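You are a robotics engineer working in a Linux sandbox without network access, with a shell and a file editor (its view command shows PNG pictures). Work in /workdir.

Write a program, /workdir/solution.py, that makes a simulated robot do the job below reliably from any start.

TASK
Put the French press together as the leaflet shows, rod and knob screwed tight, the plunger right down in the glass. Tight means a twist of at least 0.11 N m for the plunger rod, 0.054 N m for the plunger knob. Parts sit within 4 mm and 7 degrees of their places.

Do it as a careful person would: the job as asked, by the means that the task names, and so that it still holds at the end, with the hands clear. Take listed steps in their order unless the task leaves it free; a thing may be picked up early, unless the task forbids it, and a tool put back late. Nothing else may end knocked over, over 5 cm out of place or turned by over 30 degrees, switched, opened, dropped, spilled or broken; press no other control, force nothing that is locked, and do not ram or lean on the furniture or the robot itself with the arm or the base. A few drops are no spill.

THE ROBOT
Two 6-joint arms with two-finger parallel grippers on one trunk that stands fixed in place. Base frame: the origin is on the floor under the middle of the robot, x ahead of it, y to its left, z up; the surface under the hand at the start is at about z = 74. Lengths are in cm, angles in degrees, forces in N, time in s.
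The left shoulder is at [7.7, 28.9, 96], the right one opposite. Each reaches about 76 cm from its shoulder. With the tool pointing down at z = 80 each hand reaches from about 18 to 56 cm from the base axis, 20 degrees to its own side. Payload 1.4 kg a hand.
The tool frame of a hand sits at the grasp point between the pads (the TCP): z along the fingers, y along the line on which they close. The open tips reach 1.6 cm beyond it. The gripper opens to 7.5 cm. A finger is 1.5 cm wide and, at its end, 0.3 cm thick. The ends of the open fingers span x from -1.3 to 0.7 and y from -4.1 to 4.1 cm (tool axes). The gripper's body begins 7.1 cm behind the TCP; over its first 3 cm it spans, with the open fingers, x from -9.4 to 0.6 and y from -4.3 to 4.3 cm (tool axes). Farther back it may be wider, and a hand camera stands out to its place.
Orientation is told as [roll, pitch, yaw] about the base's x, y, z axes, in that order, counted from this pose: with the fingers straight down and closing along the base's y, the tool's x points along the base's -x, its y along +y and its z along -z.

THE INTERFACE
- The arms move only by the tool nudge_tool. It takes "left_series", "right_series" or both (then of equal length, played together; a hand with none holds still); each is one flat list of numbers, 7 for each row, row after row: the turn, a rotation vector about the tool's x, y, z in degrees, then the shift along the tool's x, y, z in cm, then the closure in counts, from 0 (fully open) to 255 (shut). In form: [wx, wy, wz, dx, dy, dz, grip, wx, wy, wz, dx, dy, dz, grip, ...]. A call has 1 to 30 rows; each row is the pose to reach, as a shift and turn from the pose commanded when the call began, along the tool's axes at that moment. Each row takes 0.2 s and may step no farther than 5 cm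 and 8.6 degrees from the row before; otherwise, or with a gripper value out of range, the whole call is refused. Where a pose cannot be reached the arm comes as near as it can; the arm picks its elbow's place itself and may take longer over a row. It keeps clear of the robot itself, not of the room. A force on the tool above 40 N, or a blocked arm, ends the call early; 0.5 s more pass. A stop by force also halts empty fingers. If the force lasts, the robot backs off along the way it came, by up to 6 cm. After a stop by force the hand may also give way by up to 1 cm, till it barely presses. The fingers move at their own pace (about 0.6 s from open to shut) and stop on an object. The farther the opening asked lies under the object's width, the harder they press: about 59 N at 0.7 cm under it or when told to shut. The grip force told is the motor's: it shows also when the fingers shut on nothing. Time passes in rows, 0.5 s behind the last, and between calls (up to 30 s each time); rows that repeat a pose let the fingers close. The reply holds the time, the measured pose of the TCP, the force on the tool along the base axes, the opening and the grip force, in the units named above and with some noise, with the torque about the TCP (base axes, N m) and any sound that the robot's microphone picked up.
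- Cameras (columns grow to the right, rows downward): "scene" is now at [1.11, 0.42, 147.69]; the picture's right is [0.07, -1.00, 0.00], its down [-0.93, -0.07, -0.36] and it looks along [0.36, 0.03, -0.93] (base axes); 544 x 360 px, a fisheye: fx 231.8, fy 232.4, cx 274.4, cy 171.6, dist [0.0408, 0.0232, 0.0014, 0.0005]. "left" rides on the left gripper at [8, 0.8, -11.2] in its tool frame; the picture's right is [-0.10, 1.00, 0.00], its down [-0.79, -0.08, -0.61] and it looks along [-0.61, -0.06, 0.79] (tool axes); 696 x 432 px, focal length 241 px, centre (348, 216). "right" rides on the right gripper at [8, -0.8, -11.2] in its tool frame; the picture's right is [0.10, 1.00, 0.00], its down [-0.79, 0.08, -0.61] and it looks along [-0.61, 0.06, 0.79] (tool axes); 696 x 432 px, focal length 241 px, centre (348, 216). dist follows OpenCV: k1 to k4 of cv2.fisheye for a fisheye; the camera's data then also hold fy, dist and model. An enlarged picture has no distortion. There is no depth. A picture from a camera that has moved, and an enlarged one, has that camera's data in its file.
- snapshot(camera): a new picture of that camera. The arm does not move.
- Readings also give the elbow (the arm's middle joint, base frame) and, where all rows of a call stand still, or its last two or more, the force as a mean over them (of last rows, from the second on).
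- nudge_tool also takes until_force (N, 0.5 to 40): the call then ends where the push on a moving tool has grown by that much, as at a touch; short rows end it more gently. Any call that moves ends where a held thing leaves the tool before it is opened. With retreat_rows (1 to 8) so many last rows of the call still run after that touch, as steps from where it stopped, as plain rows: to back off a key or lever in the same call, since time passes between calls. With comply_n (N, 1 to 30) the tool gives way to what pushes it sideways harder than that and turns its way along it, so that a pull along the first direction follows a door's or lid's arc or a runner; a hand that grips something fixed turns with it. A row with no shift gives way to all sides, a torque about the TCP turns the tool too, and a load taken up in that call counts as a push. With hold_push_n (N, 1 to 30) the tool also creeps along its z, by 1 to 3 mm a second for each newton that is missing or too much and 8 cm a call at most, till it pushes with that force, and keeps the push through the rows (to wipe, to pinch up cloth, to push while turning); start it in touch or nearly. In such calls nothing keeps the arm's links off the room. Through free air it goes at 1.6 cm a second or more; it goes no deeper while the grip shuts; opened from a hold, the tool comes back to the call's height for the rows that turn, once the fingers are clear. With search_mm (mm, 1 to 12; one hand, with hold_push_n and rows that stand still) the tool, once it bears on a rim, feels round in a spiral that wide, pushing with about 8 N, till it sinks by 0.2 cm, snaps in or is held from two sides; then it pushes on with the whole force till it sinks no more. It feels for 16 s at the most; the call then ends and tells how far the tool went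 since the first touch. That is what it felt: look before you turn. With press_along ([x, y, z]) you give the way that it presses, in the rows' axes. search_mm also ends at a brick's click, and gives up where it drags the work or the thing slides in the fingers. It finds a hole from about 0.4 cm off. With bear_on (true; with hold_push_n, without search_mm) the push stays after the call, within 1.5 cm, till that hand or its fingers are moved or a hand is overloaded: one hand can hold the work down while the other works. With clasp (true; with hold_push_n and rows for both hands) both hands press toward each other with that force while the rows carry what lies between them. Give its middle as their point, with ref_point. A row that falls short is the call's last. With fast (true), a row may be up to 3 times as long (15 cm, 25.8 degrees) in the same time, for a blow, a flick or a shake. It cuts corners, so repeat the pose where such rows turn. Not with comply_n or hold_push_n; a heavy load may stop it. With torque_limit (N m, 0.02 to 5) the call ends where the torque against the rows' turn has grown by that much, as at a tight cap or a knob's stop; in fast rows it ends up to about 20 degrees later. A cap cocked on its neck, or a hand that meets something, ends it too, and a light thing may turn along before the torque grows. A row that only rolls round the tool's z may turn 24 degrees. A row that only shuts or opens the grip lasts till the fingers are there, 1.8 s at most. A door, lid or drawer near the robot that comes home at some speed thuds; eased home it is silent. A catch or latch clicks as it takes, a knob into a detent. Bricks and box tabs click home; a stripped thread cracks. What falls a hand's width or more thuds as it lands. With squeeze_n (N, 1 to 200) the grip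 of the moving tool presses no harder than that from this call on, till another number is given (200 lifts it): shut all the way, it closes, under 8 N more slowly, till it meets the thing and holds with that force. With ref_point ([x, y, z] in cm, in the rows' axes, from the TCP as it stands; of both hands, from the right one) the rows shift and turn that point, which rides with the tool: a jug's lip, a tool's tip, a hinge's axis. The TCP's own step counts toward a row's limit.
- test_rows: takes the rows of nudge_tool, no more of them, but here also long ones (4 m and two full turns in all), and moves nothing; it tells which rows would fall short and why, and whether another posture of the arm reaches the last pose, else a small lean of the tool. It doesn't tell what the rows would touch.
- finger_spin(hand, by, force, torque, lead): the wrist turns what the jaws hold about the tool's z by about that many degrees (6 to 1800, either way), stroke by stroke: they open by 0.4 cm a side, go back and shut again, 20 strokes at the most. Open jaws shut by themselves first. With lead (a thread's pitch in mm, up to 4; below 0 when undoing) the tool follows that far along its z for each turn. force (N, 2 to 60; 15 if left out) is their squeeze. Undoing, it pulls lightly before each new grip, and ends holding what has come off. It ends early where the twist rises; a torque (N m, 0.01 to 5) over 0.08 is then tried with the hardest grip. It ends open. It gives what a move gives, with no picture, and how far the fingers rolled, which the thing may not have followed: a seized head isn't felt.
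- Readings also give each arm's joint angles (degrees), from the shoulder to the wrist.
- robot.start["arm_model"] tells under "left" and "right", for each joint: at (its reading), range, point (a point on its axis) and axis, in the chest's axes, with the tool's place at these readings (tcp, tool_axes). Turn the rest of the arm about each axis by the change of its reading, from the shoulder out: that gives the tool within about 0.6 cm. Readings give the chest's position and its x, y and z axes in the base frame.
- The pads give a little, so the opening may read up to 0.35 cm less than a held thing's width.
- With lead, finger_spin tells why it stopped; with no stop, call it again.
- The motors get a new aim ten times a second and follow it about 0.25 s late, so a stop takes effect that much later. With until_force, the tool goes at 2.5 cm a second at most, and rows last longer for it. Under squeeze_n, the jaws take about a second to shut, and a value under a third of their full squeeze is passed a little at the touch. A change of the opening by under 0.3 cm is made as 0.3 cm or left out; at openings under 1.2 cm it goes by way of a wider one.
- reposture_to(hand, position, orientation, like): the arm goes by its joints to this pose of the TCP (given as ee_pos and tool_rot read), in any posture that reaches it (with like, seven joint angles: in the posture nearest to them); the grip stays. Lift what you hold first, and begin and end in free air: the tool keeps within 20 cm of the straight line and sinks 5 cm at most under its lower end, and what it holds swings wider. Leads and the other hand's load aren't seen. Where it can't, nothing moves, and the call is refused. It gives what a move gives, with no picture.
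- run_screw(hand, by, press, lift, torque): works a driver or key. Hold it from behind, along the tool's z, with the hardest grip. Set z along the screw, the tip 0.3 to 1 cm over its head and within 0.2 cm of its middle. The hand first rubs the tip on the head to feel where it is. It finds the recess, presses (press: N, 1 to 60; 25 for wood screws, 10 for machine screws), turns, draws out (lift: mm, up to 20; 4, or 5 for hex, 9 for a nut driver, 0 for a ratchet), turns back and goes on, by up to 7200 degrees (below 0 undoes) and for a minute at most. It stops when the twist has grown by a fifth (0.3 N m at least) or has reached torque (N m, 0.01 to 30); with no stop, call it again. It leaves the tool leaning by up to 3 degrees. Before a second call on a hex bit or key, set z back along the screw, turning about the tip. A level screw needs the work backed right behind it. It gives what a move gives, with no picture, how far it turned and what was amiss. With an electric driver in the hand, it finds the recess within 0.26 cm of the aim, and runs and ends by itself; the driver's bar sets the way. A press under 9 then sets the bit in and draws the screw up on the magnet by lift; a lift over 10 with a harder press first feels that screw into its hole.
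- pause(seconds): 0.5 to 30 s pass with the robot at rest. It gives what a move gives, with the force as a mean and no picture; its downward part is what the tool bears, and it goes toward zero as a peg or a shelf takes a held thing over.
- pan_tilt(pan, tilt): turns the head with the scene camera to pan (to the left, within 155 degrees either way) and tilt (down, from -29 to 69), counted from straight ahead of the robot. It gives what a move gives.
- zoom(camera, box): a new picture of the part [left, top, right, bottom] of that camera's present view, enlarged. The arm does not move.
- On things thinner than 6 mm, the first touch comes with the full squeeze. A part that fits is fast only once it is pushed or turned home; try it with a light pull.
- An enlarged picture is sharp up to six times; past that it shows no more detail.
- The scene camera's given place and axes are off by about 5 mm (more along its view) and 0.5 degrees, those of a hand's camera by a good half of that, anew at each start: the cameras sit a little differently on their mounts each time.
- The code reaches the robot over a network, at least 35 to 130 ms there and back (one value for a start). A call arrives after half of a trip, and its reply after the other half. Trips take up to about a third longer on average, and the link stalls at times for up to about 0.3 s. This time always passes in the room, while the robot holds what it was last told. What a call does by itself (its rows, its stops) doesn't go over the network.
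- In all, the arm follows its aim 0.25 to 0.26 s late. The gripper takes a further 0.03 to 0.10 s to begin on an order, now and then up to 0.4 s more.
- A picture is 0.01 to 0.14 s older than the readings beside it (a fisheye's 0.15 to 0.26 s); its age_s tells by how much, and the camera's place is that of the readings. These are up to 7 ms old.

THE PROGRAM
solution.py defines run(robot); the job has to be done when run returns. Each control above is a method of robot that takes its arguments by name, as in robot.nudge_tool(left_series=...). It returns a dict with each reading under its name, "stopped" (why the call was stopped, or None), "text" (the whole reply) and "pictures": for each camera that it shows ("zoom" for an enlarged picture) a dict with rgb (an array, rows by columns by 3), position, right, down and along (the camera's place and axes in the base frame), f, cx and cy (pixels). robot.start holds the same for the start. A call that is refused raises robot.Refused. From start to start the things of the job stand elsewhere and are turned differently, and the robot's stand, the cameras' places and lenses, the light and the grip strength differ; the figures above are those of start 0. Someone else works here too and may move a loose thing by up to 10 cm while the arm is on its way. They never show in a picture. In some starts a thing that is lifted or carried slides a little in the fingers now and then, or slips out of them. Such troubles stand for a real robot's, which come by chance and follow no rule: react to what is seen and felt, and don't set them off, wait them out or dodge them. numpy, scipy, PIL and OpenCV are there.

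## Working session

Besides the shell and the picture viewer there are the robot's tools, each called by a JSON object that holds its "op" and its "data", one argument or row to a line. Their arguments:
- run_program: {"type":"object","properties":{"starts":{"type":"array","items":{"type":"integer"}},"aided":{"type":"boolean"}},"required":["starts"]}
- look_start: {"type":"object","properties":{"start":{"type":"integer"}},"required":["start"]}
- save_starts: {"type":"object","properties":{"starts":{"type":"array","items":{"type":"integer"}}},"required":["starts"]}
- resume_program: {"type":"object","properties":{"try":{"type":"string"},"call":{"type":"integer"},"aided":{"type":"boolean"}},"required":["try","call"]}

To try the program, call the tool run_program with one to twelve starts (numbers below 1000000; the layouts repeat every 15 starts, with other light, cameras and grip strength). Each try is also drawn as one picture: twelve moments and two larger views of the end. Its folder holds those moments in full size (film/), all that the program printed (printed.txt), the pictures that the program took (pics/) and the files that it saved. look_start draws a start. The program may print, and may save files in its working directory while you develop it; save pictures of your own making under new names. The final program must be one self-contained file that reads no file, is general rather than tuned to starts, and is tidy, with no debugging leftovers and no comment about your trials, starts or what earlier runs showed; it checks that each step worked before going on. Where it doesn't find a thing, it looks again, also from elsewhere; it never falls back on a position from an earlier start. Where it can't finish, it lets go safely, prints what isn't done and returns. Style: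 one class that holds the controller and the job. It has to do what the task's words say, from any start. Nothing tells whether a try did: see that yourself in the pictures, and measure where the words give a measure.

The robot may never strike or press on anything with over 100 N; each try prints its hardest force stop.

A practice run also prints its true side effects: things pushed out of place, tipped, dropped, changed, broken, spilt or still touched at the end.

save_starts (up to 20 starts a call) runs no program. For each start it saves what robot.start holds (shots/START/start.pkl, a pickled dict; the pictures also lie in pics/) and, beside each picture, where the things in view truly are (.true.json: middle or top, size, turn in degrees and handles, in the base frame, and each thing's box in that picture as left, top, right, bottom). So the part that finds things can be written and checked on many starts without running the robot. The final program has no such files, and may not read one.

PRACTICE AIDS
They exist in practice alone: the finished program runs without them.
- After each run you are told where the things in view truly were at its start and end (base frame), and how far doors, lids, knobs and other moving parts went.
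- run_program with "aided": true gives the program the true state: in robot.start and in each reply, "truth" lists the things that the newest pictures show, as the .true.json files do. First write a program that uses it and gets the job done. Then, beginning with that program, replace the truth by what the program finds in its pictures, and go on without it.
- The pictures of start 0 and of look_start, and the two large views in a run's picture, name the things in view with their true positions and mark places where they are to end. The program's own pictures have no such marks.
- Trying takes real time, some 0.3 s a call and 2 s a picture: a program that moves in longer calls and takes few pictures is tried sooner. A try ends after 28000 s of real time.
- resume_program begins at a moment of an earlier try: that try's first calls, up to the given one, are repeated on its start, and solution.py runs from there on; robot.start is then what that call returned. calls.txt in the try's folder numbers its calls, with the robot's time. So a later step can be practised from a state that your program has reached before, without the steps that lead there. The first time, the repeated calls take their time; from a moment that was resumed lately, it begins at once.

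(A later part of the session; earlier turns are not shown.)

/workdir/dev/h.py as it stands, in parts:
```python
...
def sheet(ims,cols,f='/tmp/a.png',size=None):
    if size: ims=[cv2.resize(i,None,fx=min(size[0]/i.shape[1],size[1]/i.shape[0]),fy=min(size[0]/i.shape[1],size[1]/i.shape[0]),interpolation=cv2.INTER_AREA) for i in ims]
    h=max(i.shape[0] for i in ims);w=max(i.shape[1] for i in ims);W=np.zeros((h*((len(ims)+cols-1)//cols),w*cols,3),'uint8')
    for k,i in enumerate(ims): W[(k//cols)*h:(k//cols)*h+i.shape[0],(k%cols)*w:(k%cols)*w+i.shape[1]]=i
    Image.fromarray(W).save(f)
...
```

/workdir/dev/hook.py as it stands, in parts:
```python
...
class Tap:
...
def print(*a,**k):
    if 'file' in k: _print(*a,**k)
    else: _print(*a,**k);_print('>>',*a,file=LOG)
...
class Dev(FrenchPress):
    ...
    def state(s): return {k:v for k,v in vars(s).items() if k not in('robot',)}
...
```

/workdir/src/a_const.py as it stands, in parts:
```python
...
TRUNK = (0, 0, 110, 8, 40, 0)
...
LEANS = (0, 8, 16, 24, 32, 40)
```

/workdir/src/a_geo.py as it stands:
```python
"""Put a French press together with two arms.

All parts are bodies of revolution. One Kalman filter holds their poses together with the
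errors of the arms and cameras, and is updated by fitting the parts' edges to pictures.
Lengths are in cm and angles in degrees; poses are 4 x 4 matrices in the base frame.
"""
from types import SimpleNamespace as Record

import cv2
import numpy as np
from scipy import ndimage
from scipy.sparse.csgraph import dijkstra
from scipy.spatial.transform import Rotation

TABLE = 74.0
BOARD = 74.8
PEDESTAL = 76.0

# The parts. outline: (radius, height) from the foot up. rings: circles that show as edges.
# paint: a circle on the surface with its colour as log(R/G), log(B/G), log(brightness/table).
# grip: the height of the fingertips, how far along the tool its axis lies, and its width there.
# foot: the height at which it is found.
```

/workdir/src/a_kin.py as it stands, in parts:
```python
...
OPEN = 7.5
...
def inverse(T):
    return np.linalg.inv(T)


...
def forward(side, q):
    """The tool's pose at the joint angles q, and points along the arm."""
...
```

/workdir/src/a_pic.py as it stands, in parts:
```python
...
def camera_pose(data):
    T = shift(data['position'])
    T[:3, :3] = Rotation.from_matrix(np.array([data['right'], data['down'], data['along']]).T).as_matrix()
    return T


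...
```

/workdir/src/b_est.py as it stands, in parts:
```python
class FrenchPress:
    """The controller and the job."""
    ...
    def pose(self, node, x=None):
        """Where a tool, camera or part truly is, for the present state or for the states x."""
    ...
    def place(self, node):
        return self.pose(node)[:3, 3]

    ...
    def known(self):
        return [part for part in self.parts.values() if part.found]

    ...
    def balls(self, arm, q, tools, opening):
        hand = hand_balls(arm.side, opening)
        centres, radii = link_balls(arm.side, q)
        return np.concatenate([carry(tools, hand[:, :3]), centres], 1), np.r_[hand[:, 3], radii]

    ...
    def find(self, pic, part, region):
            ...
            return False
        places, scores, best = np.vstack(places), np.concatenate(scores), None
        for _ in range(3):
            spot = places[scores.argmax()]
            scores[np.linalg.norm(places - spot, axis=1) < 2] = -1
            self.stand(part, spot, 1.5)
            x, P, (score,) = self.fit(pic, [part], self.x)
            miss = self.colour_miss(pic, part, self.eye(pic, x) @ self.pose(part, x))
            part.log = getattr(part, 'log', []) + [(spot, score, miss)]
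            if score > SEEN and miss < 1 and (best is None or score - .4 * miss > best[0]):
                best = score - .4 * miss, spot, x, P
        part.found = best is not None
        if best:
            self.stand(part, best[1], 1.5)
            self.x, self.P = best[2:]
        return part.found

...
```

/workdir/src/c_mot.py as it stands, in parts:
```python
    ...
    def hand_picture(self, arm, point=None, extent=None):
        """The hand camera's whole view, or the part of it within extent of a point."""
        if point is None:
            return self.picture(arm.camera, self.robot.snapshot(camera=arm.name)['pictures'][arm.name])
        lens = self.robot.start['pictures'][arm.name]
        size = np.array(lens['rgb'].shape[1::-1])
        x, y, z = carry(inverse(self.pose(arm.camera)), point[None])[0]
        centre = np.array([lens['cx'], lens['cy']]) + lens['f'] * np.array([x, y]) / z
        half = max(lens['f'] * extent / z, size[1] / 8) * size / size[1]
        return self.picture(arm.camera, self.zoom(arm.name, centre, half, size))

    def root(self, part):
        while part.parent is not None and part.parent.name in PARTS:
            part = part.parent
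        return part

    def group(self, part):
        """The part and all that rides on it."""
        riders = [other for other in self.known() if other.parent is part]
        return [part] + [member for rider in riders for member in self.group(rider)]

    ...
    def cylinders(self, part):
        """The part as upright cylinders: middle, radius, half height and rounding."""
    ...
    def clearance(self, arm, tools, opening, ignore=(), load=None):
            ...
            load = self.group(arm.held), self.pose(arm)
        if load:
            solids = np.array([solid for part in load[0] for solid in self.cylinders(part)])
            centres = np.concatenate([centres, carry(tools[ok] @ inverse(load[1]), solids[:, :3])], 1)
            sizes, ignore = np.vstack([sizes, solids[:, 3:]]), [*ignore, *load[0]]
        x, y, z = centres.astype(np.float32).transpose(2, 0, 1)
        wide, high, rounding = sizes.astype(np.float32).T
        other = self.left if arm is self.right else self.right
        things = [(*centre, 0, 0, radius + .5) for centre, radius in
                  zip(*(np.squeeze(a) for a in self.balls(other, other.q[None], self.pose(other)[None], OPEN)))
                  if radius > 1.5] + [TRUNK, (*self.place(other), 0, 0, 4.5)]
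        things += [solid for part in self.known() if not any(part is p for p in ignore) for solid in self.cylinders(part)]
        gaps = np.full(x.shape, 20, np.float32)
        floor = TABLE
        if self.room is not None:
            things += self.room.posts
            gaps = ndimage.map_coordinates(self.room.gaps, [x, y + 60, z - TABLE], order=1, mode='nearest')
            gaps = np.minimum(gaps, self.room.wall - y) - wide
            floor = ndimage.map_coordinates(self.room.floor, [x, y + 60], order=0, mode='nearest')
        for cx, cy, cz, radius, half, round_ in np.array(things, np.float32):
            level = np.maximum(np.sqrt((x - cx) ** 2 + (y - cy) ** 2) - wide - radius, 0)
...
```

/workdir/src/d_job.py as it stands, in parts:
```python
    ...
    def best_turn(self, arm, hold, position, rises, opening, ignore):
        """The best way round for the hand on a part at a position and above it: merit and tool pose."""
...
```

```bash
cd /workdir && cat src/d_job.py dev/hook.py dev/mk.sh dev/h.py
```

```text
    # ---- Handling parts

    def hold(self, part, lean):
        """The tool's pose in the frame of a part that it grips with this lean."""
        tips, depth, _ = part.grip
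        height = tips + (1.6 - depth) * np.cos(np.radians(lean)) + .4 * np.sin(np.radians(lean))
        return tool_pose([0, 0, height], 0, lean) @ shift([.05, 0, -depth])

    def best_turn(self, arm, hold, position, rises, opening, ignore):
        """The best way round for the hand on a part at a position and above it: merit and tool pose."""
        spins = np.arange(0, 360, 7.5)
        tools = shift(position + np.outer(rises, [0, 0, 1]))[:, None] @ turn(2, spins) @ hold
        around, under = self.clearance(arm, tools.reshape(-1, 4, 4), opening, ignore, load=False)
        room = np.where(under > -.1, around, -9).reshape(len(rises), -1).min(0)
        q = np.nan_to_num(backward(arm.side, tools) - self.x[arm.zeros])
        cramp = np.maximum(12 - np.minimum(q - JOINT_MIN, JOINT_MAX - q), 0).sum(-1).max(0)
        merit = np.minimum(room, 3) + np.minimum(room, 1.3) - .12 * cramp - .006 * abs(q[0, :, 5])
        merit[room < .5] = -np.inf
        return merit.max(), tools[0, merit.argmax()]

    def choose_grip(self, part, leans, target=None, rises=(0, 4), beside=()):
        """The arm and tool pose to take the part with, so that it can also be brought to the target."""
        best, opening = (-np.inf, None, None), min(part.grip[2] + 1.8, OPEN)
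        for arm in self.arms:
            for lean in leans:
                hold, ignore = self.hold(part, lean), self.group(self.root(part))
                merit, tool = self.best_turn(arm, hold, self.place(part), (0, 2, 4.5), opening, ignore)
                if target is not None and merit > -np.inf:
                    merit += self.best_turn(arm, hold, target, rises, opening, [*ignore, *beside])[0]
                merit -= .07 * abs(lean - leans[0])
                if merit > best[0]:
                    best = merit, arm, tool
        return best[1:]

    def look(self, arm, part):
        """Update all from the hand's camera, and insist on the part being where it should."""
        pic = self.hand_picture(arm)
        scores = self.observe(pic, self.standing())
        if scores[part.name] <= SEEN:
            raise Trouble('the %s is not where it was' % part.name)
        return pic

    def pick(self, arm, part, tool, force):
        """Take the part, with the tool coming down to about this pose."""
        relative = inverse(shift(self.place(part))) @ tool
        for other in self.arms:
            if other is not arm:
                self.park(other)
        self.grip(arm, min(part.grip[2] + 1.8, OPEN))
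        self.travel(arm, lifted(tool, 4.5))
        self.look(arm, part)
        self.move(arm, lifted(shift(self.place(part)) @ relative, 1.5), speed=8)
        self.look(arm, part)
        tool = shift(self.place(part)) @ relative
        self.move(arm, tool, speed=5)
        self.settle(arm, tool, tolerance=.08, height_tolerance=.1)
        self.grip(arm, 0, force)
        if abs(arm.opening - part.grip[2]) > .45:
            raise Trouble('the fingers did not close on the %s' % part.name)
        tool, root = self.pose(arm), self.root(part)
        height = tool[2, 3] - self.place(root)[2]
        T = shift(self.place(root)) @ turn(2, np.degrees(np.arctan2(-tool[0, 1], tool[1, 1])))
        T = inverse(tool) @ T
        T[1, 3] -= (T @ [0, 0, height, 1])[1]
        self.hang(root, arm, T, [.7, 1, 0, .12, .04, .08], height)
        arm.held = root

    def release(self, arm, opening):
        self.grip(arm, opening)
        arm.held = None

    def carry_to(self, arm, position, rises, beside=()):
        """Bring the held part upright to the highest of the rises over the position."""
        hold = inverse(self.pose(arm.held)) @ self.pose(arm)
        merit, tool = self.best_turn(arm, hold, position, rises, min(arm.opening + 1.5, OPEN),
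                                     [*self.group(arm.held), *beside])
        if merit == -np.inf:
            raise Trouble('the %s cannot be brought to its place' % arm.held.name)
        self.travel(arm, lifted(tool, rises[-1] - rises[0]))

    def aligned(self, arm, target, level=True):
        """The tool pose that puts the held part's foot on the target's origin and, if asked, its axis."""
        now = self.pose(arm.held)
        turning = swing(now[:3, 2], target[:3, 2]) if level else np.eye(4)
        return shift(target[:3, 3]) @ turning @ shift(-now[:3, 3]) @ self.pose(arm)

    def see_load(self, arm):
        """Look at the standing parts and at how the load sits in the fingers."""
        pic = self.hand_picture(arm)
        self.observe(pic, self.standing())
        self.doubt(arm.held.slot, [.3, .6, 0, .05, .01, .05])
        scores = self.observe(pic, self.group(arm.held))
        if np.nanmax([0, *scores.values()]) <= SEEN:
            raise Trouble('the %s has slipped' % arm.held.name)

    def put_down(self, arm, position):
        part = arm.held
        self.carry_to(arm, position, (0, 3))
        self.see_load(arm)
        self.move(arm, self.aligned(arm, shift(position + [0, 0, .6])), speed=6)
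        self.move(arm, self.aligned(arm, shift(position - [0, 0, .1]), False), speed=2, touching=True)
        place = np.r_[self.place(part)[:2], position[2]]
        self.release(arm, min(arm.opening + 1.8, OPEN))
        self.stand(part, place, .3)
        self.move(arm, lifted(self.pose(arm), 4.5), speed=10)
        self.look(arm, part)

    def free_spot(self, part, merit):
        """The free place on the table for which merit(places) and the room around are best."""
        places = grid(np.arange(20, 60.), np.arange(-40, 31.), [TABLE])
        edge = self.room.free[places[:, 0].astype(int), places[:, 1].astype(int) + 60]
        others = [other for other in self.standing() if self.root(other) is not part]
        x, y, z, radius, half, _ = np.array([solid for other in others for solid in self.cylinders(other)]).T
        gaps = np.hypot(places[:, :1] - x, places[:, 1:2] - y) - radius
        low = np.minimum(edge, gaps.min(1)) - part.radius
        tall = gaps[:, z + half > TABLE + 6].min(1, initial=99)
        score = merit(places) + np.minimum(low, 5) + .5 * np.minimum(tall, 14) - 20 * (low < 1.2)
        return places[score.argmax()]

    # ---- The job

    def set_out_cross(self):
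        """Put the cross plate where both hands can work on it with their fingers pointing down."""
        def in_reach(places):
            reach = np.max([np.linalg.norm(places[:, :2] - shoulder(side)[:2], axis=1) for side in (1, -1)], 0)
            return -.2 * np.maximum(reach - 38, 0) - .8 * np.maximum(reach - 45, 0)

        spot = self.free_spot(self.cross, in_reach)
        if np.linalg.norm(spot - self.place(self.cross)) < 2:
            return
        arm, tool = self.choose_grip(self.cross, LEANS, spot)
        self.pick(arm, self.cross, tool, 25)
        self.move(arm, lifted(self.pose(arm), 3), speed=8)
        self.put_down(arm, spot)

    def line_up(self, arm, peg, gap):
        """Hold the part's foot exactly over the peg's tip, looking on the way down."""
        part = arm.held
        for height, level in ((1.5, True), (gap + .35, False)):
            self.move(arm, self.aligned(arm, self.pose(peg) @ shift([0, 0, peg.height + height]), level), speed=5)
            foot = self.place(part)
            self.doubt(part.slot, [.1, .3, 0, .02, .01, .02])
            for pic in self.hand_picture(arm, foot, 5), self.scene_picture(foot):
                scores = self.observe(pic, self.known())
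            self.settle(arm, self.aligned(arm, self.pose(peg) @ shift([0, 0, peg.height + height]), False),
                        (inverse(self.pose(arm)) @ self.pose(part))[:3, 3], .06, .3)
        goal = self.aligned(arm, self.pose(peg) @ shift([0, 0, peg.height + gap]), False)
        self.move(arm, goal, speed=2)
        self.settle(arm, goal, (inverse(self.pose(arm)) @ self.pose(part))[:3, 3])

    def stack(self, part, height):
        """Slip a filter disc over the stud; height is that of its place above the cross plate's foot."""
        seat = self.place(self.cross) + [0, 0, height]
        rises = (0, self.cross.height - height + 3.5)
        arm, tool = self.choose_grip(part, LEANS, seat, rises, self.group(self.cross))
        self.pick(arm, part, tool, 15)
        self.move(arm, lifted(self.pose(arm), 3), speed=6)
        self.carry_to(arm, seat, rises, self.group(self.cross))
        self.see_load(arm)
        self.line_up(arm, self.cross, .2)
        drop = self.place(part)[2] - seat[2] + part.grip[0] - .15
        goal = lifted(self.pose(arm), -drop)
        self.move(arm, goal, speed=2, touching=True)
        print('short', self.pose(arm)[:3, 3] - goal[:3, 3], arm.force)
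        self.release(arm, OPEN)
        self.hang(part, self.cross, shift([0, 0, height]), [.3, .3, 0, .04, .04, .03])
        self.doubt(self.cross.slot, [0, 0, 0, .1, .1, 0])
        self.move(arm, lifted(self.pose(arm), 6), speed=10)
        self.look(arm, part)

    def prepare(self):
        self.robot.pan_tilt(pan=-6, tilt=58)
        self.view = self.robot.snapshot(camera='scene')['pictures']['scene']
        self.survey()
        for arm in self.arms:
            self.calibrate(arm)

    def steps(self):
        return [self.prepare, self.set_out_cross, lambda: self.stack(self.silver, .8), lambda: self.stack(self.red, 1.2),
                lambda: self.stack(self.gold, 1.6), lambda: self.stack(self.spiral, 2)]


import pickle, time, os, traceback, copy
np.set_printoptions(precision=2,suppress=True,linewidth=170)
class Tap:
    def __init__(s,r): s.r=r;s.start=r.start;s.Refused=r.Refused;s.n=0;s.truth={};s.last=r.start;s.pics=0
    def __getattr__(s,k):
        def f(**a):
            o=getattr(s.r,k)(**a);s.n+=1
            if 'left_ee_pos' in o: s.last=o
            if o.get('truth'): s.truth.update({t['name']:t for t in o['truth']})
            return o
        return f
LOG=open('log.txt','w',buffering=1)
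def log(*a): print(*a,file=LOG)
_print=print
def print(*a,**k):
    if 'file' in k: _print(*a,**k)
    else: _print(*a,**k);_print('>>',*a,file=LOG)
def overlay(J,pic):
    im=(255*(pic.rgb/255.)**.65).astype('uint8')
    for e in J.edges(pic,J.known(),step=7):
        for u,v in e.uv: cv2.circle(im,(int(u*16),int(v*16)),8,(0,255,255),-1,cv2.LINE_AA,4)
    return im
def sn(n): return n.split()[1][:3] if n.split()[0] in('plunger','press','guide','splash','copper') else n[:3]
class Dev(FrenchPress):
    k=0
    def state(s): return {k:v for k,v in vars(s).items() if k not in('robot',)}
    def observe(s,pic,parts):
        if not parts or parts[0].name=='fingers': return super().observe(pic,parts)
        s.k+=1;before=[s.pose(a) for a in s.arms];held=[a for a in s.arms if a.held is not None]
        rel=[inverse(s.pose(a))@s.pose(a.held) for a in held]
        if SAVE:
            st={k:v for k,v in s.state().items() if k not in('room','view')};c=pic.cache;im=pic.image;pic.cache={};pic.image=None
            pickle.dump((st,pic,parts),open('o%03d.pkl'%s.k,'wb'));pic.cache=c;pic.image=im
        sc=super().observe(pic,parts);a=s.left if pic.camera.name=='left' else s.right
        d=screw(inverse(before[a is s.right])@s.pose(a))
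        log('  o%d c%d %s f%d'%(s.k,s.robot.n,pic.camera.name[0],pic.f),' '.join('%s%02d'%(sn(n),v*100) for n,v in sc.items() if v==v),'| %.1f %.2f'%(np.linalg.norm(d[:3]),np.linalg.norm(d[3:])),
            *['held %s'%screw(inverse(r)@inverse(s.pose(h))@s.pose(h.held))[[0,1,3,4,5]] for h,r in zip(held,rel)])
        cv2.imwrite('v%03d.jpg'%s.k,overlay(s,pic)[...,::-1],[1,88])
        return sc
    def settle(s,arm,goal,point=(0,0,0),*a,**k):
        n=s.robot.n;m=lambda:((goal-s.pose(arm))@np.r_[point,1])[:3];m0=m();super().settle(arm,goal,point,*a,**k);log('  settle',m0,'->',m(),s.robot.n-n)
    def pick(s,arm,part,tool,*a,**k):
        log(' pick',arm.name,part.name,'lean %.0f'%np.degrees(np.arccos(-tool[2,2])),'q',backward(arm.side,tool).round(0));super().pick(arm,part,tool,*a,**k);log('  width',arm.opening,s.robot.last[arm.name+'_grip_force'])
    def route(s,arm,goal):
        t=time.time();r=super().route(arm,goal);log('  route',arm.name[0],len(r),goal[:3,3].round(0),'%.1fs'%(time.time()-t));return r
def run(robot):
    robot=Tap(robot);J=Dev(robot);first=0
    if RESUME:
        vars(J).update(pickle.load(open(RESUME,'rb')));first=int(RESUME[-6:-4]);robot.n=J.calls
    for i,step in enumerate(J.steps()):
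        if i<first: continue
        if i>LAST: break
        J.calls=robot.n;pickle.dump(J.state(),open('s%02d.pkl'%i,'wb'));log('STEP',i,'call',robot.n,'t',robot.last.get('clock'))
        try: J.attempt(step) if hasattr(J,'attempt') else step()
        except Exception: log(traceback.format_exc());print('failed at step',i,traceback.format_exc().splitlines()[-1]);break
        if robot.truth: log('  err',' '.join('%s%s'%(sn(p.name),(J.pose(p)@[0,0,p.height/2,1])[:3]-robot.truth[p.name]['centre']) for p in J.group(J.root(J.cross))[-2:]))
#!/bin/bash
# mk.sh LAST [RESUME] [SAVE]
cd /workdir/src; cat a_geo.py a_parts.py a_const.py a_kin.py a_pic.py b_est.py c_mot.py d_job.py ../dev/hook.py > ../solution.py
echo "LAST=${1:-99};RESUME='${2}';SAVE=${3:-1}" >> ../solution.py; python3 -m py_compile ../solution.py
import pickle,json,glob,time,sys
from PIL import Image
def build(*extra): return ''.join(open(f'/workdir/src/{f}.py').read() for f in ('a_geo','a_parts','a_const','a_kin','a_pic','b_est')+extra)
import os
exec(build(*[f for f in ('c_mot','d_job') if os.path.exists(f'/workdir/src/{f}.py')]))
np.set_printoptions(precision=2,suppress=True,linewidth=170)
def feet(T):
    o={}
    for t in T:
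        if t['name'] in PARTS:
            p=np.array([*t['centre'][:2],t['foot_top_z'][0]])
            if t['name']=='press frame': a=np.radians(t['yaw']);p[:2]-=2.45*np.array([np.cos(a),np.sin(a)])
            o[t['name']]=p
    return o
def truth_of(s): return feet([t for f in glob.glob(f'/workdir/shots/{s%15}/pics/*.true.json') for t in json.load(open(f))['things']])
def draw(J,pic,parts=None,s=1,g=.65,crop=False):
    im=cv2.resize((255*(pic.rgb/255.)**g).astype('uint8'),None,fx=s,fy=s,interpolation=cv2.INTER_CUBIC);U=[]
    m=cv2.resize(pic.mask,None,fx=s,fy=s)>0;im[m,2]=np.minimum(im[m,2],215)+40
    for e in J.edges(pic,parts or J.known()):
        uv=(e.uv+.5)*s-.5;U.append(uv)
        for u,v in uv: cv2.circle(im,(int(u*16),int(v*16)),12,(0,255,255),-1,cv2.LINE_AA,4)
    if crop:
        U=np.vstack(U);a=np.maximum(U.min(0)-20,0).astype(int);c=(U.max(0)+20).astype(int);im=im[a[1]:c[1],a[0]:c[0]]
    return im
def sheet(ims,cols,f='/tmp/a.png',size=None):
    if size: ims=[cv2.resize(i,None,fx=min(size[0]/i.shape[1],size[1]/i.shape[0]),fy=min(size[0]/i.shape[1],size[1]/i.shape[0]),interpolation=cv2.INTER_AREA) for i in ims]
    h=max(i.shape[0] for i in ims);w=max(i.shape[1] for i in ims);W=np.zeros((h*((len(ims)+cols-1)//cols),w*cols,3),'uint8')
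    for k,i in enumerate(ims): W[(k//cols)*h:(k//cols)*h+i.shape[0],(k%cols)*w:(k%cols)*w+i.shape[1]]=i
    Image.fromarray(W).save(f)
def parked(J):
    for a,p,hd in ((J.left,[22,29,98],0),(J.right,[18,-49,98],-60)): a.q=backward(a.side,tool_pose(p,hd))
```

{"op": "run_program", "data": {
  "starts": [0],
  "aided": true
}}

```text
start 0: the program ran to its end; ended at 104 s after 50 calls; force stops 0; side effects: none; picture: runs/013_start0/film.png
truly, at the start (base frame, cm): press frame middle [45.4, -16.9, 78.4], turned -138.0 degrees; glass beaker middle [62.4, -31.6, 80.1], turned 131.0 degrees; cross plate middle [56.6, -0.8, 75.8], turned 88.0 degrees; silver mesh middle [49.7, 19.9, 76.2], turned -79.0 degrees; red spacer middle [51.4, 11.0, 76.2], turned -79.0 degrees; gold mesh middle [40.9, 18.1, 76.2], turned -79.0 degrees; spiral plate middle [42.6, 9.3, 76.3], turned -79.0 degrees; splash guard middle [27.0, 4.1, 75.2], turned 120.0 degrees; copper lid middle [25.8, -19.7, 75.3], turned -129.0 degrees; guide bush middle [54.9, -9.7, 74.4], turned -10.0 degrees; plunger rod middle [57.0, 16.7, 83.1], turned -169.0 degrees; plunger knob middle [33.6, -7.2, 75.5], turned 25.0 degrees; drying board middle [48.6, 15.1, 75.3], turned -79.0 degrees; press leaflet middle [73.5, 6.4, 87.3], turned -87.0 degrees
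truly, at the end (base frame, cm): press frame middle [45.4, -16.9, 78.4], turned -138.0 degrees; glass beaker middle [62.4, -31.6, 80.1], turned 131.0 degrees; cross plate middle [25.3, -5.8, 75.8], turned 117.0 degrees; silver mesh middle [49.7, 19.9, 76.2], turned -79.0 degrees; red spacer middle [51.4, 11.0, 76.2], turned -79.0 degrees; gold mesh middle [40.9, 18.1, 76.2], turned -79.0 degrees; spiral plate middle [42.6, 9.3, 76.3], turned -79.0 degrees; splash guard middle [27.0, 4.1, 75.2], turned 120.0 degrees; copper lid middle [25.8, -19.7, 75.3], turned -129.0 degrees; guide bush middle [54.9, -9.7, 74.4], turned -10.0 degrees; plunger rod middle [57.0, 16.7, 83.1], turned -169.0 degrees; plunger knob middle [33.6, -7.2, 75.5], turned 25.0 degrees; drying board middle [48.6, 15.1, 75.3], turned -79.0 degrees
failed at step 2 AttributeError: 'NoneType' object has no attribute 'name'
```

```bash
cd /workdir/runs/013_start0 && cat log.txt && cat calls.txt | cut -c1-150 | tail -30
```

```text
STEP 0 call 0 t 0.0
  o1 c14 l f240 cro65 red62 gol63 spi72 gua67 lid81 bus63 kno71 | 9.0 1.32
  o2 c16 l f240 cro66 sil68 gol63 spi69 rod70 gua73 kno69 | 0.4 0.08
  o3 c18 l f240 cro69 sil70 red58 gol65 spi67 rod77 gua72 bus73 kno75 gla60 fra70 | 0.6 0.34
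  route l 1 [22. 29. 98.] 0.0s
  o4 c22 r f240 cro83 sil76 gol71 spi83 gua80 lid85 bus88 kno84 fra78 | 6.2 0.37
  o5 c24 r f240 cro87 spi72 lid83 kno81 gla74 fra64 | 0.4 0.04
  o6 c26 r f240 cro85 sil76 red77 gol81 spi84 rod81 gua83 lid83 bus84 kno76 gla75 fra80 | 0.4 0.22
  route r 1 [ 18. -49.  98.] 0.0s
  err cro[-0.52  0.36 -0.  ]
STEP 1 call 28 t 62.5
 pick right cross plate lean 24 q [31. 73. 37. 47. 97. 15.]
  route r 4 [56. -1. 82.] 0.1s
  o7 c32 r f240 cro86 sil82 red82 rod75 bus88 | 0.3 0.15
  o8 c34 r f240 cro86 sil84 red83 rod74 bus87 | 0.1 0.08
  settle [ 0.17 -0.17  0.32] -> [0.15 0.03 0.2 ] 5
  width 0.48 25.2
  route r 3 [25. -5. 80.] 0.1s
  o9 c45 r f240 gua84 bus85 kno77 fra75 | 0.1 0.18 held [-0. -0.  0.  0. -0.]
  o10 c45 r f240 cro78 | 0.0 0.01 held [ 0.46 -0.32  0.07  0.03 -0.1 ]
  o11 c50 r f240 cro85 sil76 gol65 spi82 gua82 bus85 kno78 fra75 | 0.1 0.22
  err cro[-0.7   0.07 -0.  ]
STEP 2 call 50 t 103.7
Traceback (most recent call last):
  File "solution.py", line 1209, in run
    try: J.attempt(step) if hasattr(J,'attempt') else step()
                                                      ~~~~^^
  File "solution.py", line 1152, in <lambda>
    return [self.prepare, self.set_out_cross, lambda: self.stack(self.silver, .8), lambda: self.stack(self.red, 1.2),
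                                                      ~~~~~~~~~~^^^^^^^^^^^^^^^^^
  File "solution.py", line 1129, in stack
    self.pick(arm, part, tool, 15)
    ~~~~~~~~~^^^^^^^^^^^^^^^^^^^^^
  File "solution.py", line 1198, in pick
    log(' pick',arm.name,part.name,'lean %.0f'%np.degrees(np.arccos(-tool[2,2])),'q',backward(arm.side,tool).round(0));super().pick(arm,part,tool,*a,**k);log('  width',arm.opening,s.robot.last[arm.name+'_grip_force'])
                ^^^^^^^^
AttributeError: 'NoneType' object has no attribute 'name'

>> failed at step 2 AttributeError: 'NoneType' object has no attribute 'name'
21 43.7 s nudge_tool
22 43.8 s snapshot
23 47.7 s nudge_tool
24 47.8 s snapshot
25 53.1 s nudge_tool
26 53.2 s snapshot
27 60.0 s nudge_tool
28 62.5 s nudge_tool
29 64.0 s nudge_tool
30 70.7 s nudge_tool
31 77.2 s nudge_tool
32 77.3 s snapshot
33 79.3 s nudge_tool
34 79.3 s snapshot
35 80.9 s nudge_tool
36 82.0 s nudge_tool
37 83.0 s nudge_tool
38 84.0 s nudge_tool
39 85.0 s nudge_tool
40 85.9 s nudge_tool
41 88.4 s nudge_tool
42 90.0 s nudge_tool
43 96.7 s nudge_tool
44 98.1 s nudge_tool
45 98.2 s snapshot
46 99.3 s nudge_tool
47 100.7 s nudge_tool
48 101.9 s nudge_tool
49 103.7 s nudge_tool
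50 103.7 s snapshot
```

View /workdir/runs/013_start0/film.png

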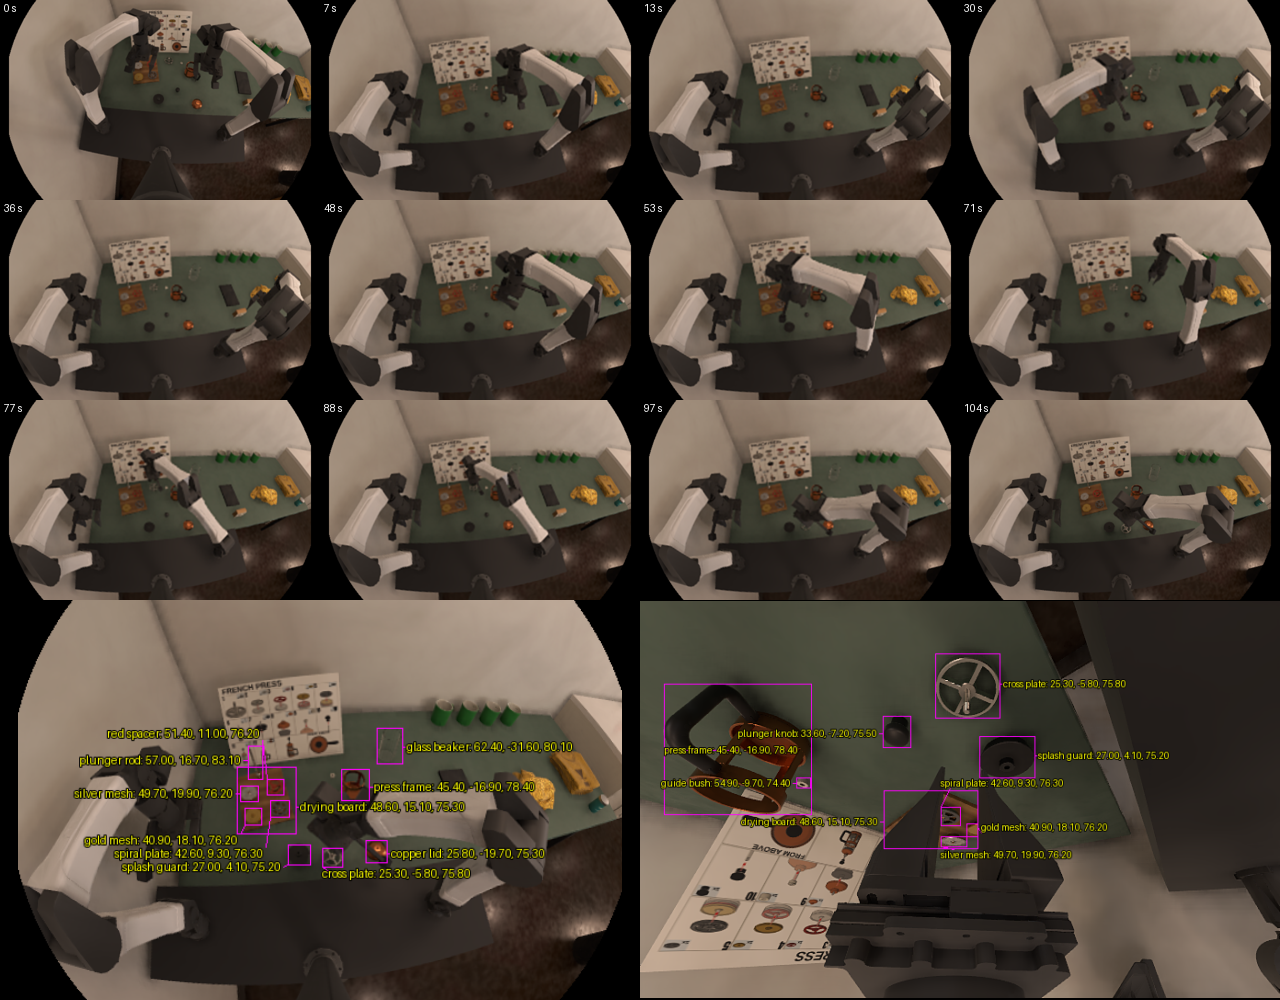

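```bash
cd /workdir && cat >> dev/h.py <<'E'
class Fake:
    def __init__(s,n=0): s.start=pickle.load(open(f'/workdir/shots/{n%15}/start.pkl','rb'))
def load(f):
    J=FrenchPress.__new__(FrenchPress);st=pickle.load(open(f,'rb'));J.robot=Fake()
    if isinstance(st,tuple):
        vars(J).update(st[0]);pic=st[1];pic.image=16*np.sqrt(pic.rgb.astype(np.float32)+4);J.room=None;return J,pic,st[2]
    vars(J).update(st);return J
E
cat > dev/v1.py <<'E'
exec(open('/workdir/dev/h.py').read())
J=load('runs/013_start0/s02.pkl')
part=J.silver;seat=J.place(J.cross)+[0,0,.8]
for arm in J.arms:
  for lean in LEANS:
    hold=J.hold(part,lean)
    print(arm.name,lean,J.best_turn(arm,hold,J.place(part),(0,2,4.5),7.5,[part])[0],J.best_turn(arm,hold,seat,(0,6.3),7.5,[part,J.cross])[0])
E
python3 dev/v1.py
```

```text
left 0 2.759633612747328 -inf
left 8 2.2028449007975515 -inf
left 16 2.2603400151111166 -inf
left 24 3.4658811810556513 -inf
left 32 3.467538798691942 -inf
left 40 3.4712312928554128 -inf
right 0 -inf 3.982021108828467
right 8 -inf 4.023352228061701
right 16 -inf 4.249887733398171
right 24 -inf 4.292552906094054
right 32 -inf 4.291590319815363
right 40 -inf 4.291653264046014
```

```bash
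cd /workdir && python3 - <<'E'
import re
p='src/c_mot.py';s=open(p).read()
s=s.replace("""        things = [(*centre, 0, 0, radius + .5) for centre, radius in
                  zip(*(np.squeeze(a) for a in self.balls(other, other.q[None], self.pose(other)[None], OPEN)))
                  if radius > 1.5] + [TRUNK, (*self.place(other), 0, 0, 4.5)]
        things += [solid for part in self.known() if not any(part is p for p in ignore) for solid in self.cylinders(part)]
""","""        ignored = {thing.name for thing in ignore}
        things = [TRUNK] + [solid for part in self.known() if part.name not in ignored for solid in self.cylinders(part)]
        if other.name not in ignored:
            middles, reaches = self.balls(other, other.q[None], self.pose(other)[None], OPEN)
            things += [(*middle, 0, 0, r + .5) for middle, r in zip(middles[0], reaches) if r > 1.5]
            things.append((*self.place(other), 0, 0, 4.5))
""")
open(p,'w').write(s)
p='src/d_job.py';s=open(p).read()
s=s.replace("hold, ignore = self.hold(part, lean), self.group(self.root(part))","hold, ignore = self.hold(part, lean), self.group(self.root(part)) + self.arms")
open(p,'w').write(s)
p='src/b_est.py';s=open(p).read()
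s=s.replace("            part.log = getattr(part, 'log', []) + [(spot, score, miss)]\n","")
open(p,'w').write(s)
E
dev/mk.sh 99 /workdir/runs/013_start0/s02.pkl
```

```text
(no output)
```

{"op": "resume_program", "data": {
  "try": "runs/013_start0",
  "call": 50,
  "aided": true
}}

```text
start 0: the program crashed; ended at 104 s after 0 calls; force stops 0; side effects: none; picture: runs/014_start0/film.png
truly, at the start (base frame, cm): press frame middle [45.4, -16.9, 78.4], turned -138.0 degrees; glass beaker middle [62.4, -31.6, 80.1], turned 131.0 degrees; cross plate middle [56.6, -0.8, 75.8], turned 88.0 degrees; silver mesh middle [49.7, 19.9, 76.2], turned -79.0 degrees; red spacer middle [51.4, 11.0, 76.2], turned -79.0 degrees; gold mesh middle [40.9, 18.1, 76.2], turned -79.0 degrees; spiral plate middle [42.6, 9.3, 76.3], turned -79.0 degrees; splash guard middle [27.0, 4.1, 75.2], turned 120.0 degrees; copper lid middle [25.8, -19.7, 75.3], turned -129.0 degrees; guide bush middle [54.9, -9.7, 74.4], turned -10.0 degrees; plunger rod middle [57.0, 16.7, 83.1], turned -169.0 degrees; plunger knob middle [33.6, -7.2, 75.5], turned 25.0 degrees; drying board middle [48.6, 15.1, 75.3], turned -79.0 degrees; press leaflet middle [73.5, 6.4, 87.3], turned -87.0 degrees
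truly, at the end (base frame, cm): press frame middle [45.4, -16.9, 78.4], turned -138.0 degrees; glass beaker middle [62.4, -31.6, 80.1], turned 131.0 degrees; cross plate middle [25.3, -5.8, 75.8], turned 117.0 degrees; silver mesh middle [49.7, 19.9, 76.2], turned -79.0 degrees; red spacer middle [51.4, 11.0, 76.2], turned -79.0 degrees; gold mesh middle [40.9, 18.1, 76.2], turned -79.0 degrees; spiral plate middle [42.6, 9.3, 76.3], turned -79.0 degrees; splash guard middle [27.0, 4.1, 75.2], turned 120.0 degrees; copper lid middle [25.8, -19.7, 75.3], turned -129.0 degrees; guide bush middle [54.9, -9.7, 74.4], turned -10.0 degrees; plunger rod middle [57.0, 16.7, 83.1], turned -169.0 degrees; plunger knob middle [33.6, -7.2, 75.5], turned 25.0 degrees; drying board middle [48.6, 15.1, 75.3], turned -79.0 degrees
Traceback (most recent call last):
  File "solution.py", line 1203, in run
    robot=Tap(robot);J=Dev(robot);first=0
                       ~~~^^^^^^^
  File "solution.py", line 406, in __init__
    self.left, self.right = self.arms = [self.add_arm('left', 1), self.add_arm('right', -1)]
                                         ~~~~~~~~~~~~^^^^^^^^^^^
  File "solution.py", line 443, in add_arm
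    mount = inverse(forward(side, arm.q)[0]) @ camera_pose(self.robot.start['pictures'][name])
                                                           ~~~~~~~~~~~~~~~~~~~~~~~~~~~~^^^^^^
KeyError: 'left'
```

```bash
cd /workdir && python3 - <<'E'
p='src/b_est.py';s=open(p).read()
s=s.replace("""        mount = inverse(forward(side, arm.q)[0]) @ camera_pose(self.robot.start['pictures'][name])
""","""        arm.view = self.robot.start['pictures'][name]
        mount = inverse(forward(side, arm.q)[0]) @ camera_pose(arm.view)
""")
open(p,'w').write(s)
p='src/c_mot.py';s=open(p).read()
s=s.replace("lens = self.robot.start['pictures'][arm.name]","lens = arm.view")
open(p,'w').write(s)
p='dev/hook.py';s=open(p).read()
s=s.replace("robot=Tap(robot);J=Dev(robot);first=0","robot=Tap(robot);J=Dev.__new__(Dev) if RESUME else Dev(robot);J.robot=robot;first=0")
s=s.replace("st={k:v for k,v in s.state().items() if k not in('room','view')};c=pic.cache;im=pic.image;pic.cache={};pic.image=None","st={k:v for k,v in s.state().items() if k not in('room','view')};c=pic.cache;im=pic.image;pic.cache={};pic.image=None;vs=[a.view for a in s.arms];s.left.view=s.right.view=None")
s=s.replace("pic.cache=c;pic.image=im\n","pic.cache=c;pic.image=im;s.left.view,s.right.view=vs\n")
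open(p,'w').write(s)
E
dev/mk.sh
```

```text
(no output)
```

{"op": "run_program", "data": {
  "starts": [0],
  "aided": true
}}

```text
start 0: the program ran to its end; ended at 293 s after 185 calls; force stops 0; side effects: fp cross is still touched; fp seal is still touched; fp spiral is still touched; picture: runs/015_start0/film.png
truly, at the start (base frame, cm): press frame middle [45.4, -16.9, 78.4], turned -138.0 degrees; glass beaker middle [62.4, -31.6, 80.1], turned 131.0 degrees; cross plate middle [56.6, -0.8, 75.8], turned 88.0 degrees; silver mesh middle [49.7, 19.9, 76.2], turned -79.0 degrees; red spacer middle [51.4, 11.0, 76.2], turned -79.0 degrees; gold mesh middle [40.9, 18.1, 76.2], turned -79.0 degrees; spiral plate middle [42.6, 9.3, 76.3], turned -79.0 degrees; splash guard middle [27.0, 4.1, 75.2], turned 120.0 degrees; copper lid middle [25.8, -19.7, 75.3], turned -129.0 degrees; guide bush middle [54.9, -9.7, 74.4], turned -10.0 degrees; plunger rod middle [57.0, 16.7, 83.1], turned -169.0 degrees; plunger knob middle [33.6, -7.2, 75.5], turned 25.0 degrees; drying board middle [48.6, 15.1, 75.3], turned -79.0 degrees; press leaflet middle [73.5, 6.4, 87.3], turned -87.0 degrees
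truly, at the end (base frame, cm): press frame middle [45.4, -16.9, 78.4], turned -138.0 degrees; glass beaker middle [62.4, -31.6, 80.1], turned 131.0 degrees; cross plate middle [24.5, -5.6, 75.8], turned 130.0 degrees; silver mesh middle [26.1, -8.6, 75.0], turned 161.0 degrees; red spacer middle [24.5, -5.6, 75.3], turned -107.0 degrees; gold mesh middle [24.7, -5.4, 77.9], turned -101.0 degrees; spiral plate middle [25.1, -5.4, 78.2], turned -154.0 degrees; splash guard middle [27.0, 4.1, 75.2], turned 120.0 degrees; copper lid middle [25.8, -19.7, 75.3], turned -129.0 degrees; guide bush middle [54.9, -9.7, 74.4], turned -10.0 degrees; plunger rod middle [57.0, 16.7, 83.1], turned -169.0 degrees; plunger knob middle [33.6, -7.2, 75.5], turned 25.0 degrees; price sign middle [28.0, -57.0, 77.0], turned -86.0 degrees; drying board middle [48.6, 15.0, 75.3], turned -79.0 degrees; slate middle [44.0, -56.0, 74.7], turned -90.0 degrees
short [ 0.   -0.03  1.7 ] [0.8 1.4 7.1]
short [-0.04 -0.04  1.25] [-0.3  1.3  5.6]
short [ 0.1  -0.23  1.28] [0.6 0.4 7. ]
failed at step 5 <run_path>.Trouble: the left arm stopped: stopped in row 7 (left hand): the held thing left the tool; the commanded pose is now the measured one
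```

```bash
cd /workdir/runs/015_start0 && sed -n '/STEP 2/,$p' log.txt | grep -v '^  File\|^    ' | cut -c1-170
```

```text
STEP 2 call 50 t 103.6
 pick left silver mesh lean 0 q [ 7. 49. 83. 48. 90. 90.]
  route r 1 [ 18. -49.  98.] 0.0s
  route l 2 [49. 20. 82.] 0.1s
  o12 c55 l f240 sil78 red77 gol73 rod70 | 0.3 0.31
  o13 c57 l f240 sil77 red75 gol75 rod68 | 0.1 0.02
  settle [-0.07  0.13  0.05] -> [ 0.04  0.08 -0.21] 5
  width 5.61 11.8
  route l 2 [24. -6. 82.] 0.1s
  o14 c68 l f240 cro75 red76 spi71 gua68 lid76 kno78 | 0.1 0.03 held [ 0. -0.  0.  0. -0.]
  o15 c68 l f240 sil74 | 0.0 0.00 held [-0.03 -0.37  0.04 -0.    0.02]
  o16 c71 l f657 cro75 sil76 gua83 lid67 kno61 | 0.2 0.11 held [-0.03  0.15 -0.   -0.    0.01]
  o17 c71 s f1293 cro71 sil70 lid77 | 0.1 0.04 held [-0.07  0.08  0.    0.    0.  ]
  settle [ 0.22 -0.04 -0.03] -> [ 0.02  0.02 -0.09] 5
  o18 c79 l f657 cro76 sil76 gua80 lid61 kno64 | 0.2 0.12 held [ 0.05  0.03 -0.   -0.    0.  ]
  o19 c79 s f1290 cro72 sil70 lid77 | 0.0 0.01 held [-0.03  0.04  0.    0.    0.  ]
  settle [ 0.01 -0.26  0.1 ] -> [-0.04  0.02  0.08] 3
  settle [ 0.04  0.11 -0.01] -> [-0.05  0.12 -0.1 ] 5
>> short [ 0.   -0.03  1.7 ] [0.8 1.4 7.1]
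  o20 c92 l f240 cro66 sil52 red77 spi70 gua69 lid75 kno71 | 0.1 0.07
  err cro[-0.39  0.09 -0.  ] sil[-1.66  2.63 -0.51]
STEP 3 call 92 t 165.2
 pick left red spacer lean 0 q [ 26.  72.  39.  70.  90. -41.]
  route l 2 [51. 11. 82.] 0.1s
  o21 c95 l f240 cro64 sil51 red73 gol79 spi77 rod67 gua75 lid76 kno63 | 0.4 0.17
  o22 c97 l f240 cro69 sil59 red70 gol76 spi76 rod67 gua80 lid74 kno66 | 0.1 0.06
  settle [ 0.17 -0.1   0.47] -> [ 0.03 -0.02  0.18] 5
  width 5.59 12.2
  route l 2 [24. -6. 82.] 0.1s
  o23 c107 l f240 cro83 sil60 gua68 lid84 kno63 fra70 | 0.1 0.03 held [-0.  0. -0.  0.  0.]
  o24 c107 l f240 red72 | 0.0 0.00 held [-0.16 -0.28  0.05 -0.02  0.01]
  o25 c110 l f637 cro77 sil53 red69 lid56 kno44 | 0.0 0.02 held [0.05 0.42 0.   0.01 0.03]
  o26 c110 s f1293 lid79 | 0.0 0.01 held [ 0.  0. -0.  0. -0.]
  settle [-0.05 -0.03 -0.18] -> [ 0.03 -0.01 -0.16] 1
  o27 c114 l f637 cro76 sil53 red68 lid44 kno57 | 0.1 0.07 held [ 0.01  0.18 -0.   -0.    0.01]
  o28 c114 s f1290 spi01 lid80 | 0.0 0.00 held [ 0.  0.  0.  0. -0.]
  settle [-0.01 -0.02 -0.1 ] -> [-0.01 -0.02 -0.1 ] 0
  settle [ 0.   -0.07  0.11] -> [ 0.01 -0.02  0.12] 1
>> short [-0.04 -0.04  1.25] [-0.3  1.3  5.6]
  o29 c120 l f240 cro72 sil76 red70 gua56 lid81 kno62 gla57 fra71 | 0.3 0.13
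  err sil[-1.82  3.13 -0.11] red[-0.44  0.09  0.09]
STEP 4 call 120 t 205.9
 pick left gold mesh lean 0 q [ 20.  43.  95.  42.  90. -10.]
  route l 2 [41. 18. 82.] 0.1s
  o30 c123 l f240 cro58 sil78 red62 gol72 spi80 gua73 lid82 kno71 | 0.2 0.05
  o31 c125 l f240 cro58 gol75 spi79 gua70 kno70 | 0.1 0.06
  settle [ 0.15 -0.2   0.17] -> [-0.06 -0.02 -0.03] 3
  width 5.61 13.8
  route l 2 [24. -5. 82.] 0.1s
  o32 c133 l f240 cro69 sil72 red71 spi67 gua70 lid84 | 0.1 0.09 held [ 0. -0. -0.  0.  0.]
  o33 c133 l f240 gol78 | 0.0 0.01 held [-0.14  2.02 -0.   -0.01 -0.09]
  o34 c136 l f649 cro74 sil70 red71 gol78 lid71 | 0.1 0.02 held [ 0.08 -1.35  0.   -0.    0.11]
  o35 c136 s f1293 cro72 sil73 red79 gol75 lid77 | 0.0 0.01 held [ 0.03  0.35 -0.03  0.    0.04]
  settle [-0.02 -0.02 -0.31] -> [-0.03 -0.05  0.06] 4
  o36 c143 l f641 cro75 sil73 red60 gol81 | 0.1 0.06 held [ 0.02 -0.28  0.   -0.    0.01]
  o37 c143 s f1286 cro74 sil72 red67 gol74 lid78 | 0.0 0.00 held [ 0.01  0.01 -0.    0.    0.  ]
  settle [ 0.06 -0.28  0.13] -> [0.05 0.01 0.08] 3
  settle [-0.1   0.07 -0.21] -> [-0.08  0.08 -0.2 ] 5
>> short [ 0.1  -0.23  1.28] [0.6 0.4 7. ]
  o38 c156 l f240 cro49 sil70 red76 gol47 spi70 gua68 lid81 kno74 | 0.2 0.07
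  err red[-0.43  0.11 -0.01] gol[-0.64  0.38 -1.73]
STEP 5 call 156 t 253.4
 pick left spiral plate lean 0 q [28. 53. 75. 52. 90. 13.]
  route l 2 [42.  9. 82.] 0.1s
  o39 c159 l f240 cro71 sil83 spi64 kno64 fra71 | 0.1 0.05
  o40 c161 l f240 spi66 kno69 fra69 | 0.1 0.03
  settle [ 0.23  0.04 -0.04] -> [-0.07  0.06 -0.01] 5
  width 5.7 15.1
  route l 2 [25. -6. 82.] 0.1s
  o41 c171 l f240 cro77 sil69 red83 gol50 gua74 lid81 bus69 kno65 fra69 | 0.2 0.10 held [ 0. -0.  0. -0.  0.]
  o42 c171 l f240 spi74 | 0.0 0.00 held [-0.25 -0.05 -0.   -0.    0.03]
  o43 c174 l f641 cro58 sil72 red85 gol35 spi75 lid59 kno58 | 0.2 0.08 held [-0.07  0.22 -0.01  0.    0.03]
  o44 c174 s f1293 gol45 lid79 | 0.0 0.01 held [ 0.  0. -0.  0.  0.]
  settle [-0.08  0.13  0.02] -> [ 0.03 -0.02  0.  ] 1
  o45 c178 l f639 cro59 sil68 red85 gol36 spi75 lid57 kno62 | 0.1 0.01 held [-0.02  0.22 -0.01  0.    0.02]
  o46 c178 s f1290 gol46 lid80 | 0.0 0.01 held [ 0.  0. -0.  0.  0.]
  settle [ 0.01  0.01 -0.15] -> [ 0.01  0.01 -0.15] 0
  settle [ 0.01  0.02 -0.47] -> [-0.    0.04 -0.3 ] 5
Traceback (most recent call last):
<run_path>.Trouble: the left arm stopped: stopped in row 7 (left hand): the held thing left the tool; the commanded pose is now the measured one

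>> failed at step 5 <run_path>.Trouble: the left arm stopped: stopped in row 7 (left hand): the held thing left the tool; the commanded pose is now the measured one
```

```bash
cd /workdir && cat > dev/sh.py <<'E'
import sys,cv2,numpy as np
# sh.py run n1 n2 ... : sheet of overlays (prefix r for raw picture)
exec(open('/workdir/dev/h.py').read())
run=glob.glob(f'/workdir/runs/{sys.argv[1]}*')[0];ims=[]
for a in sys.argv[2:]:
    if a[0]=='r': ims.append((255*(pickle.load(open(f'{run}/o{int(a[1:]):03d}.pkl','rb'))[1].rgb/255.)**.65).astype('uint8'))
    else: ims.append(cv2.imread(f'{run}/v{int(a):03d}.jpg')[...,::-1])
sheet(ims,2 if len(ims)<5 else 3,size=(696,432) if len(ims)<5 else (520,330))
E
python3 dev/sh.py 015 r18 18 r19 19
```

```text
(no output)
```

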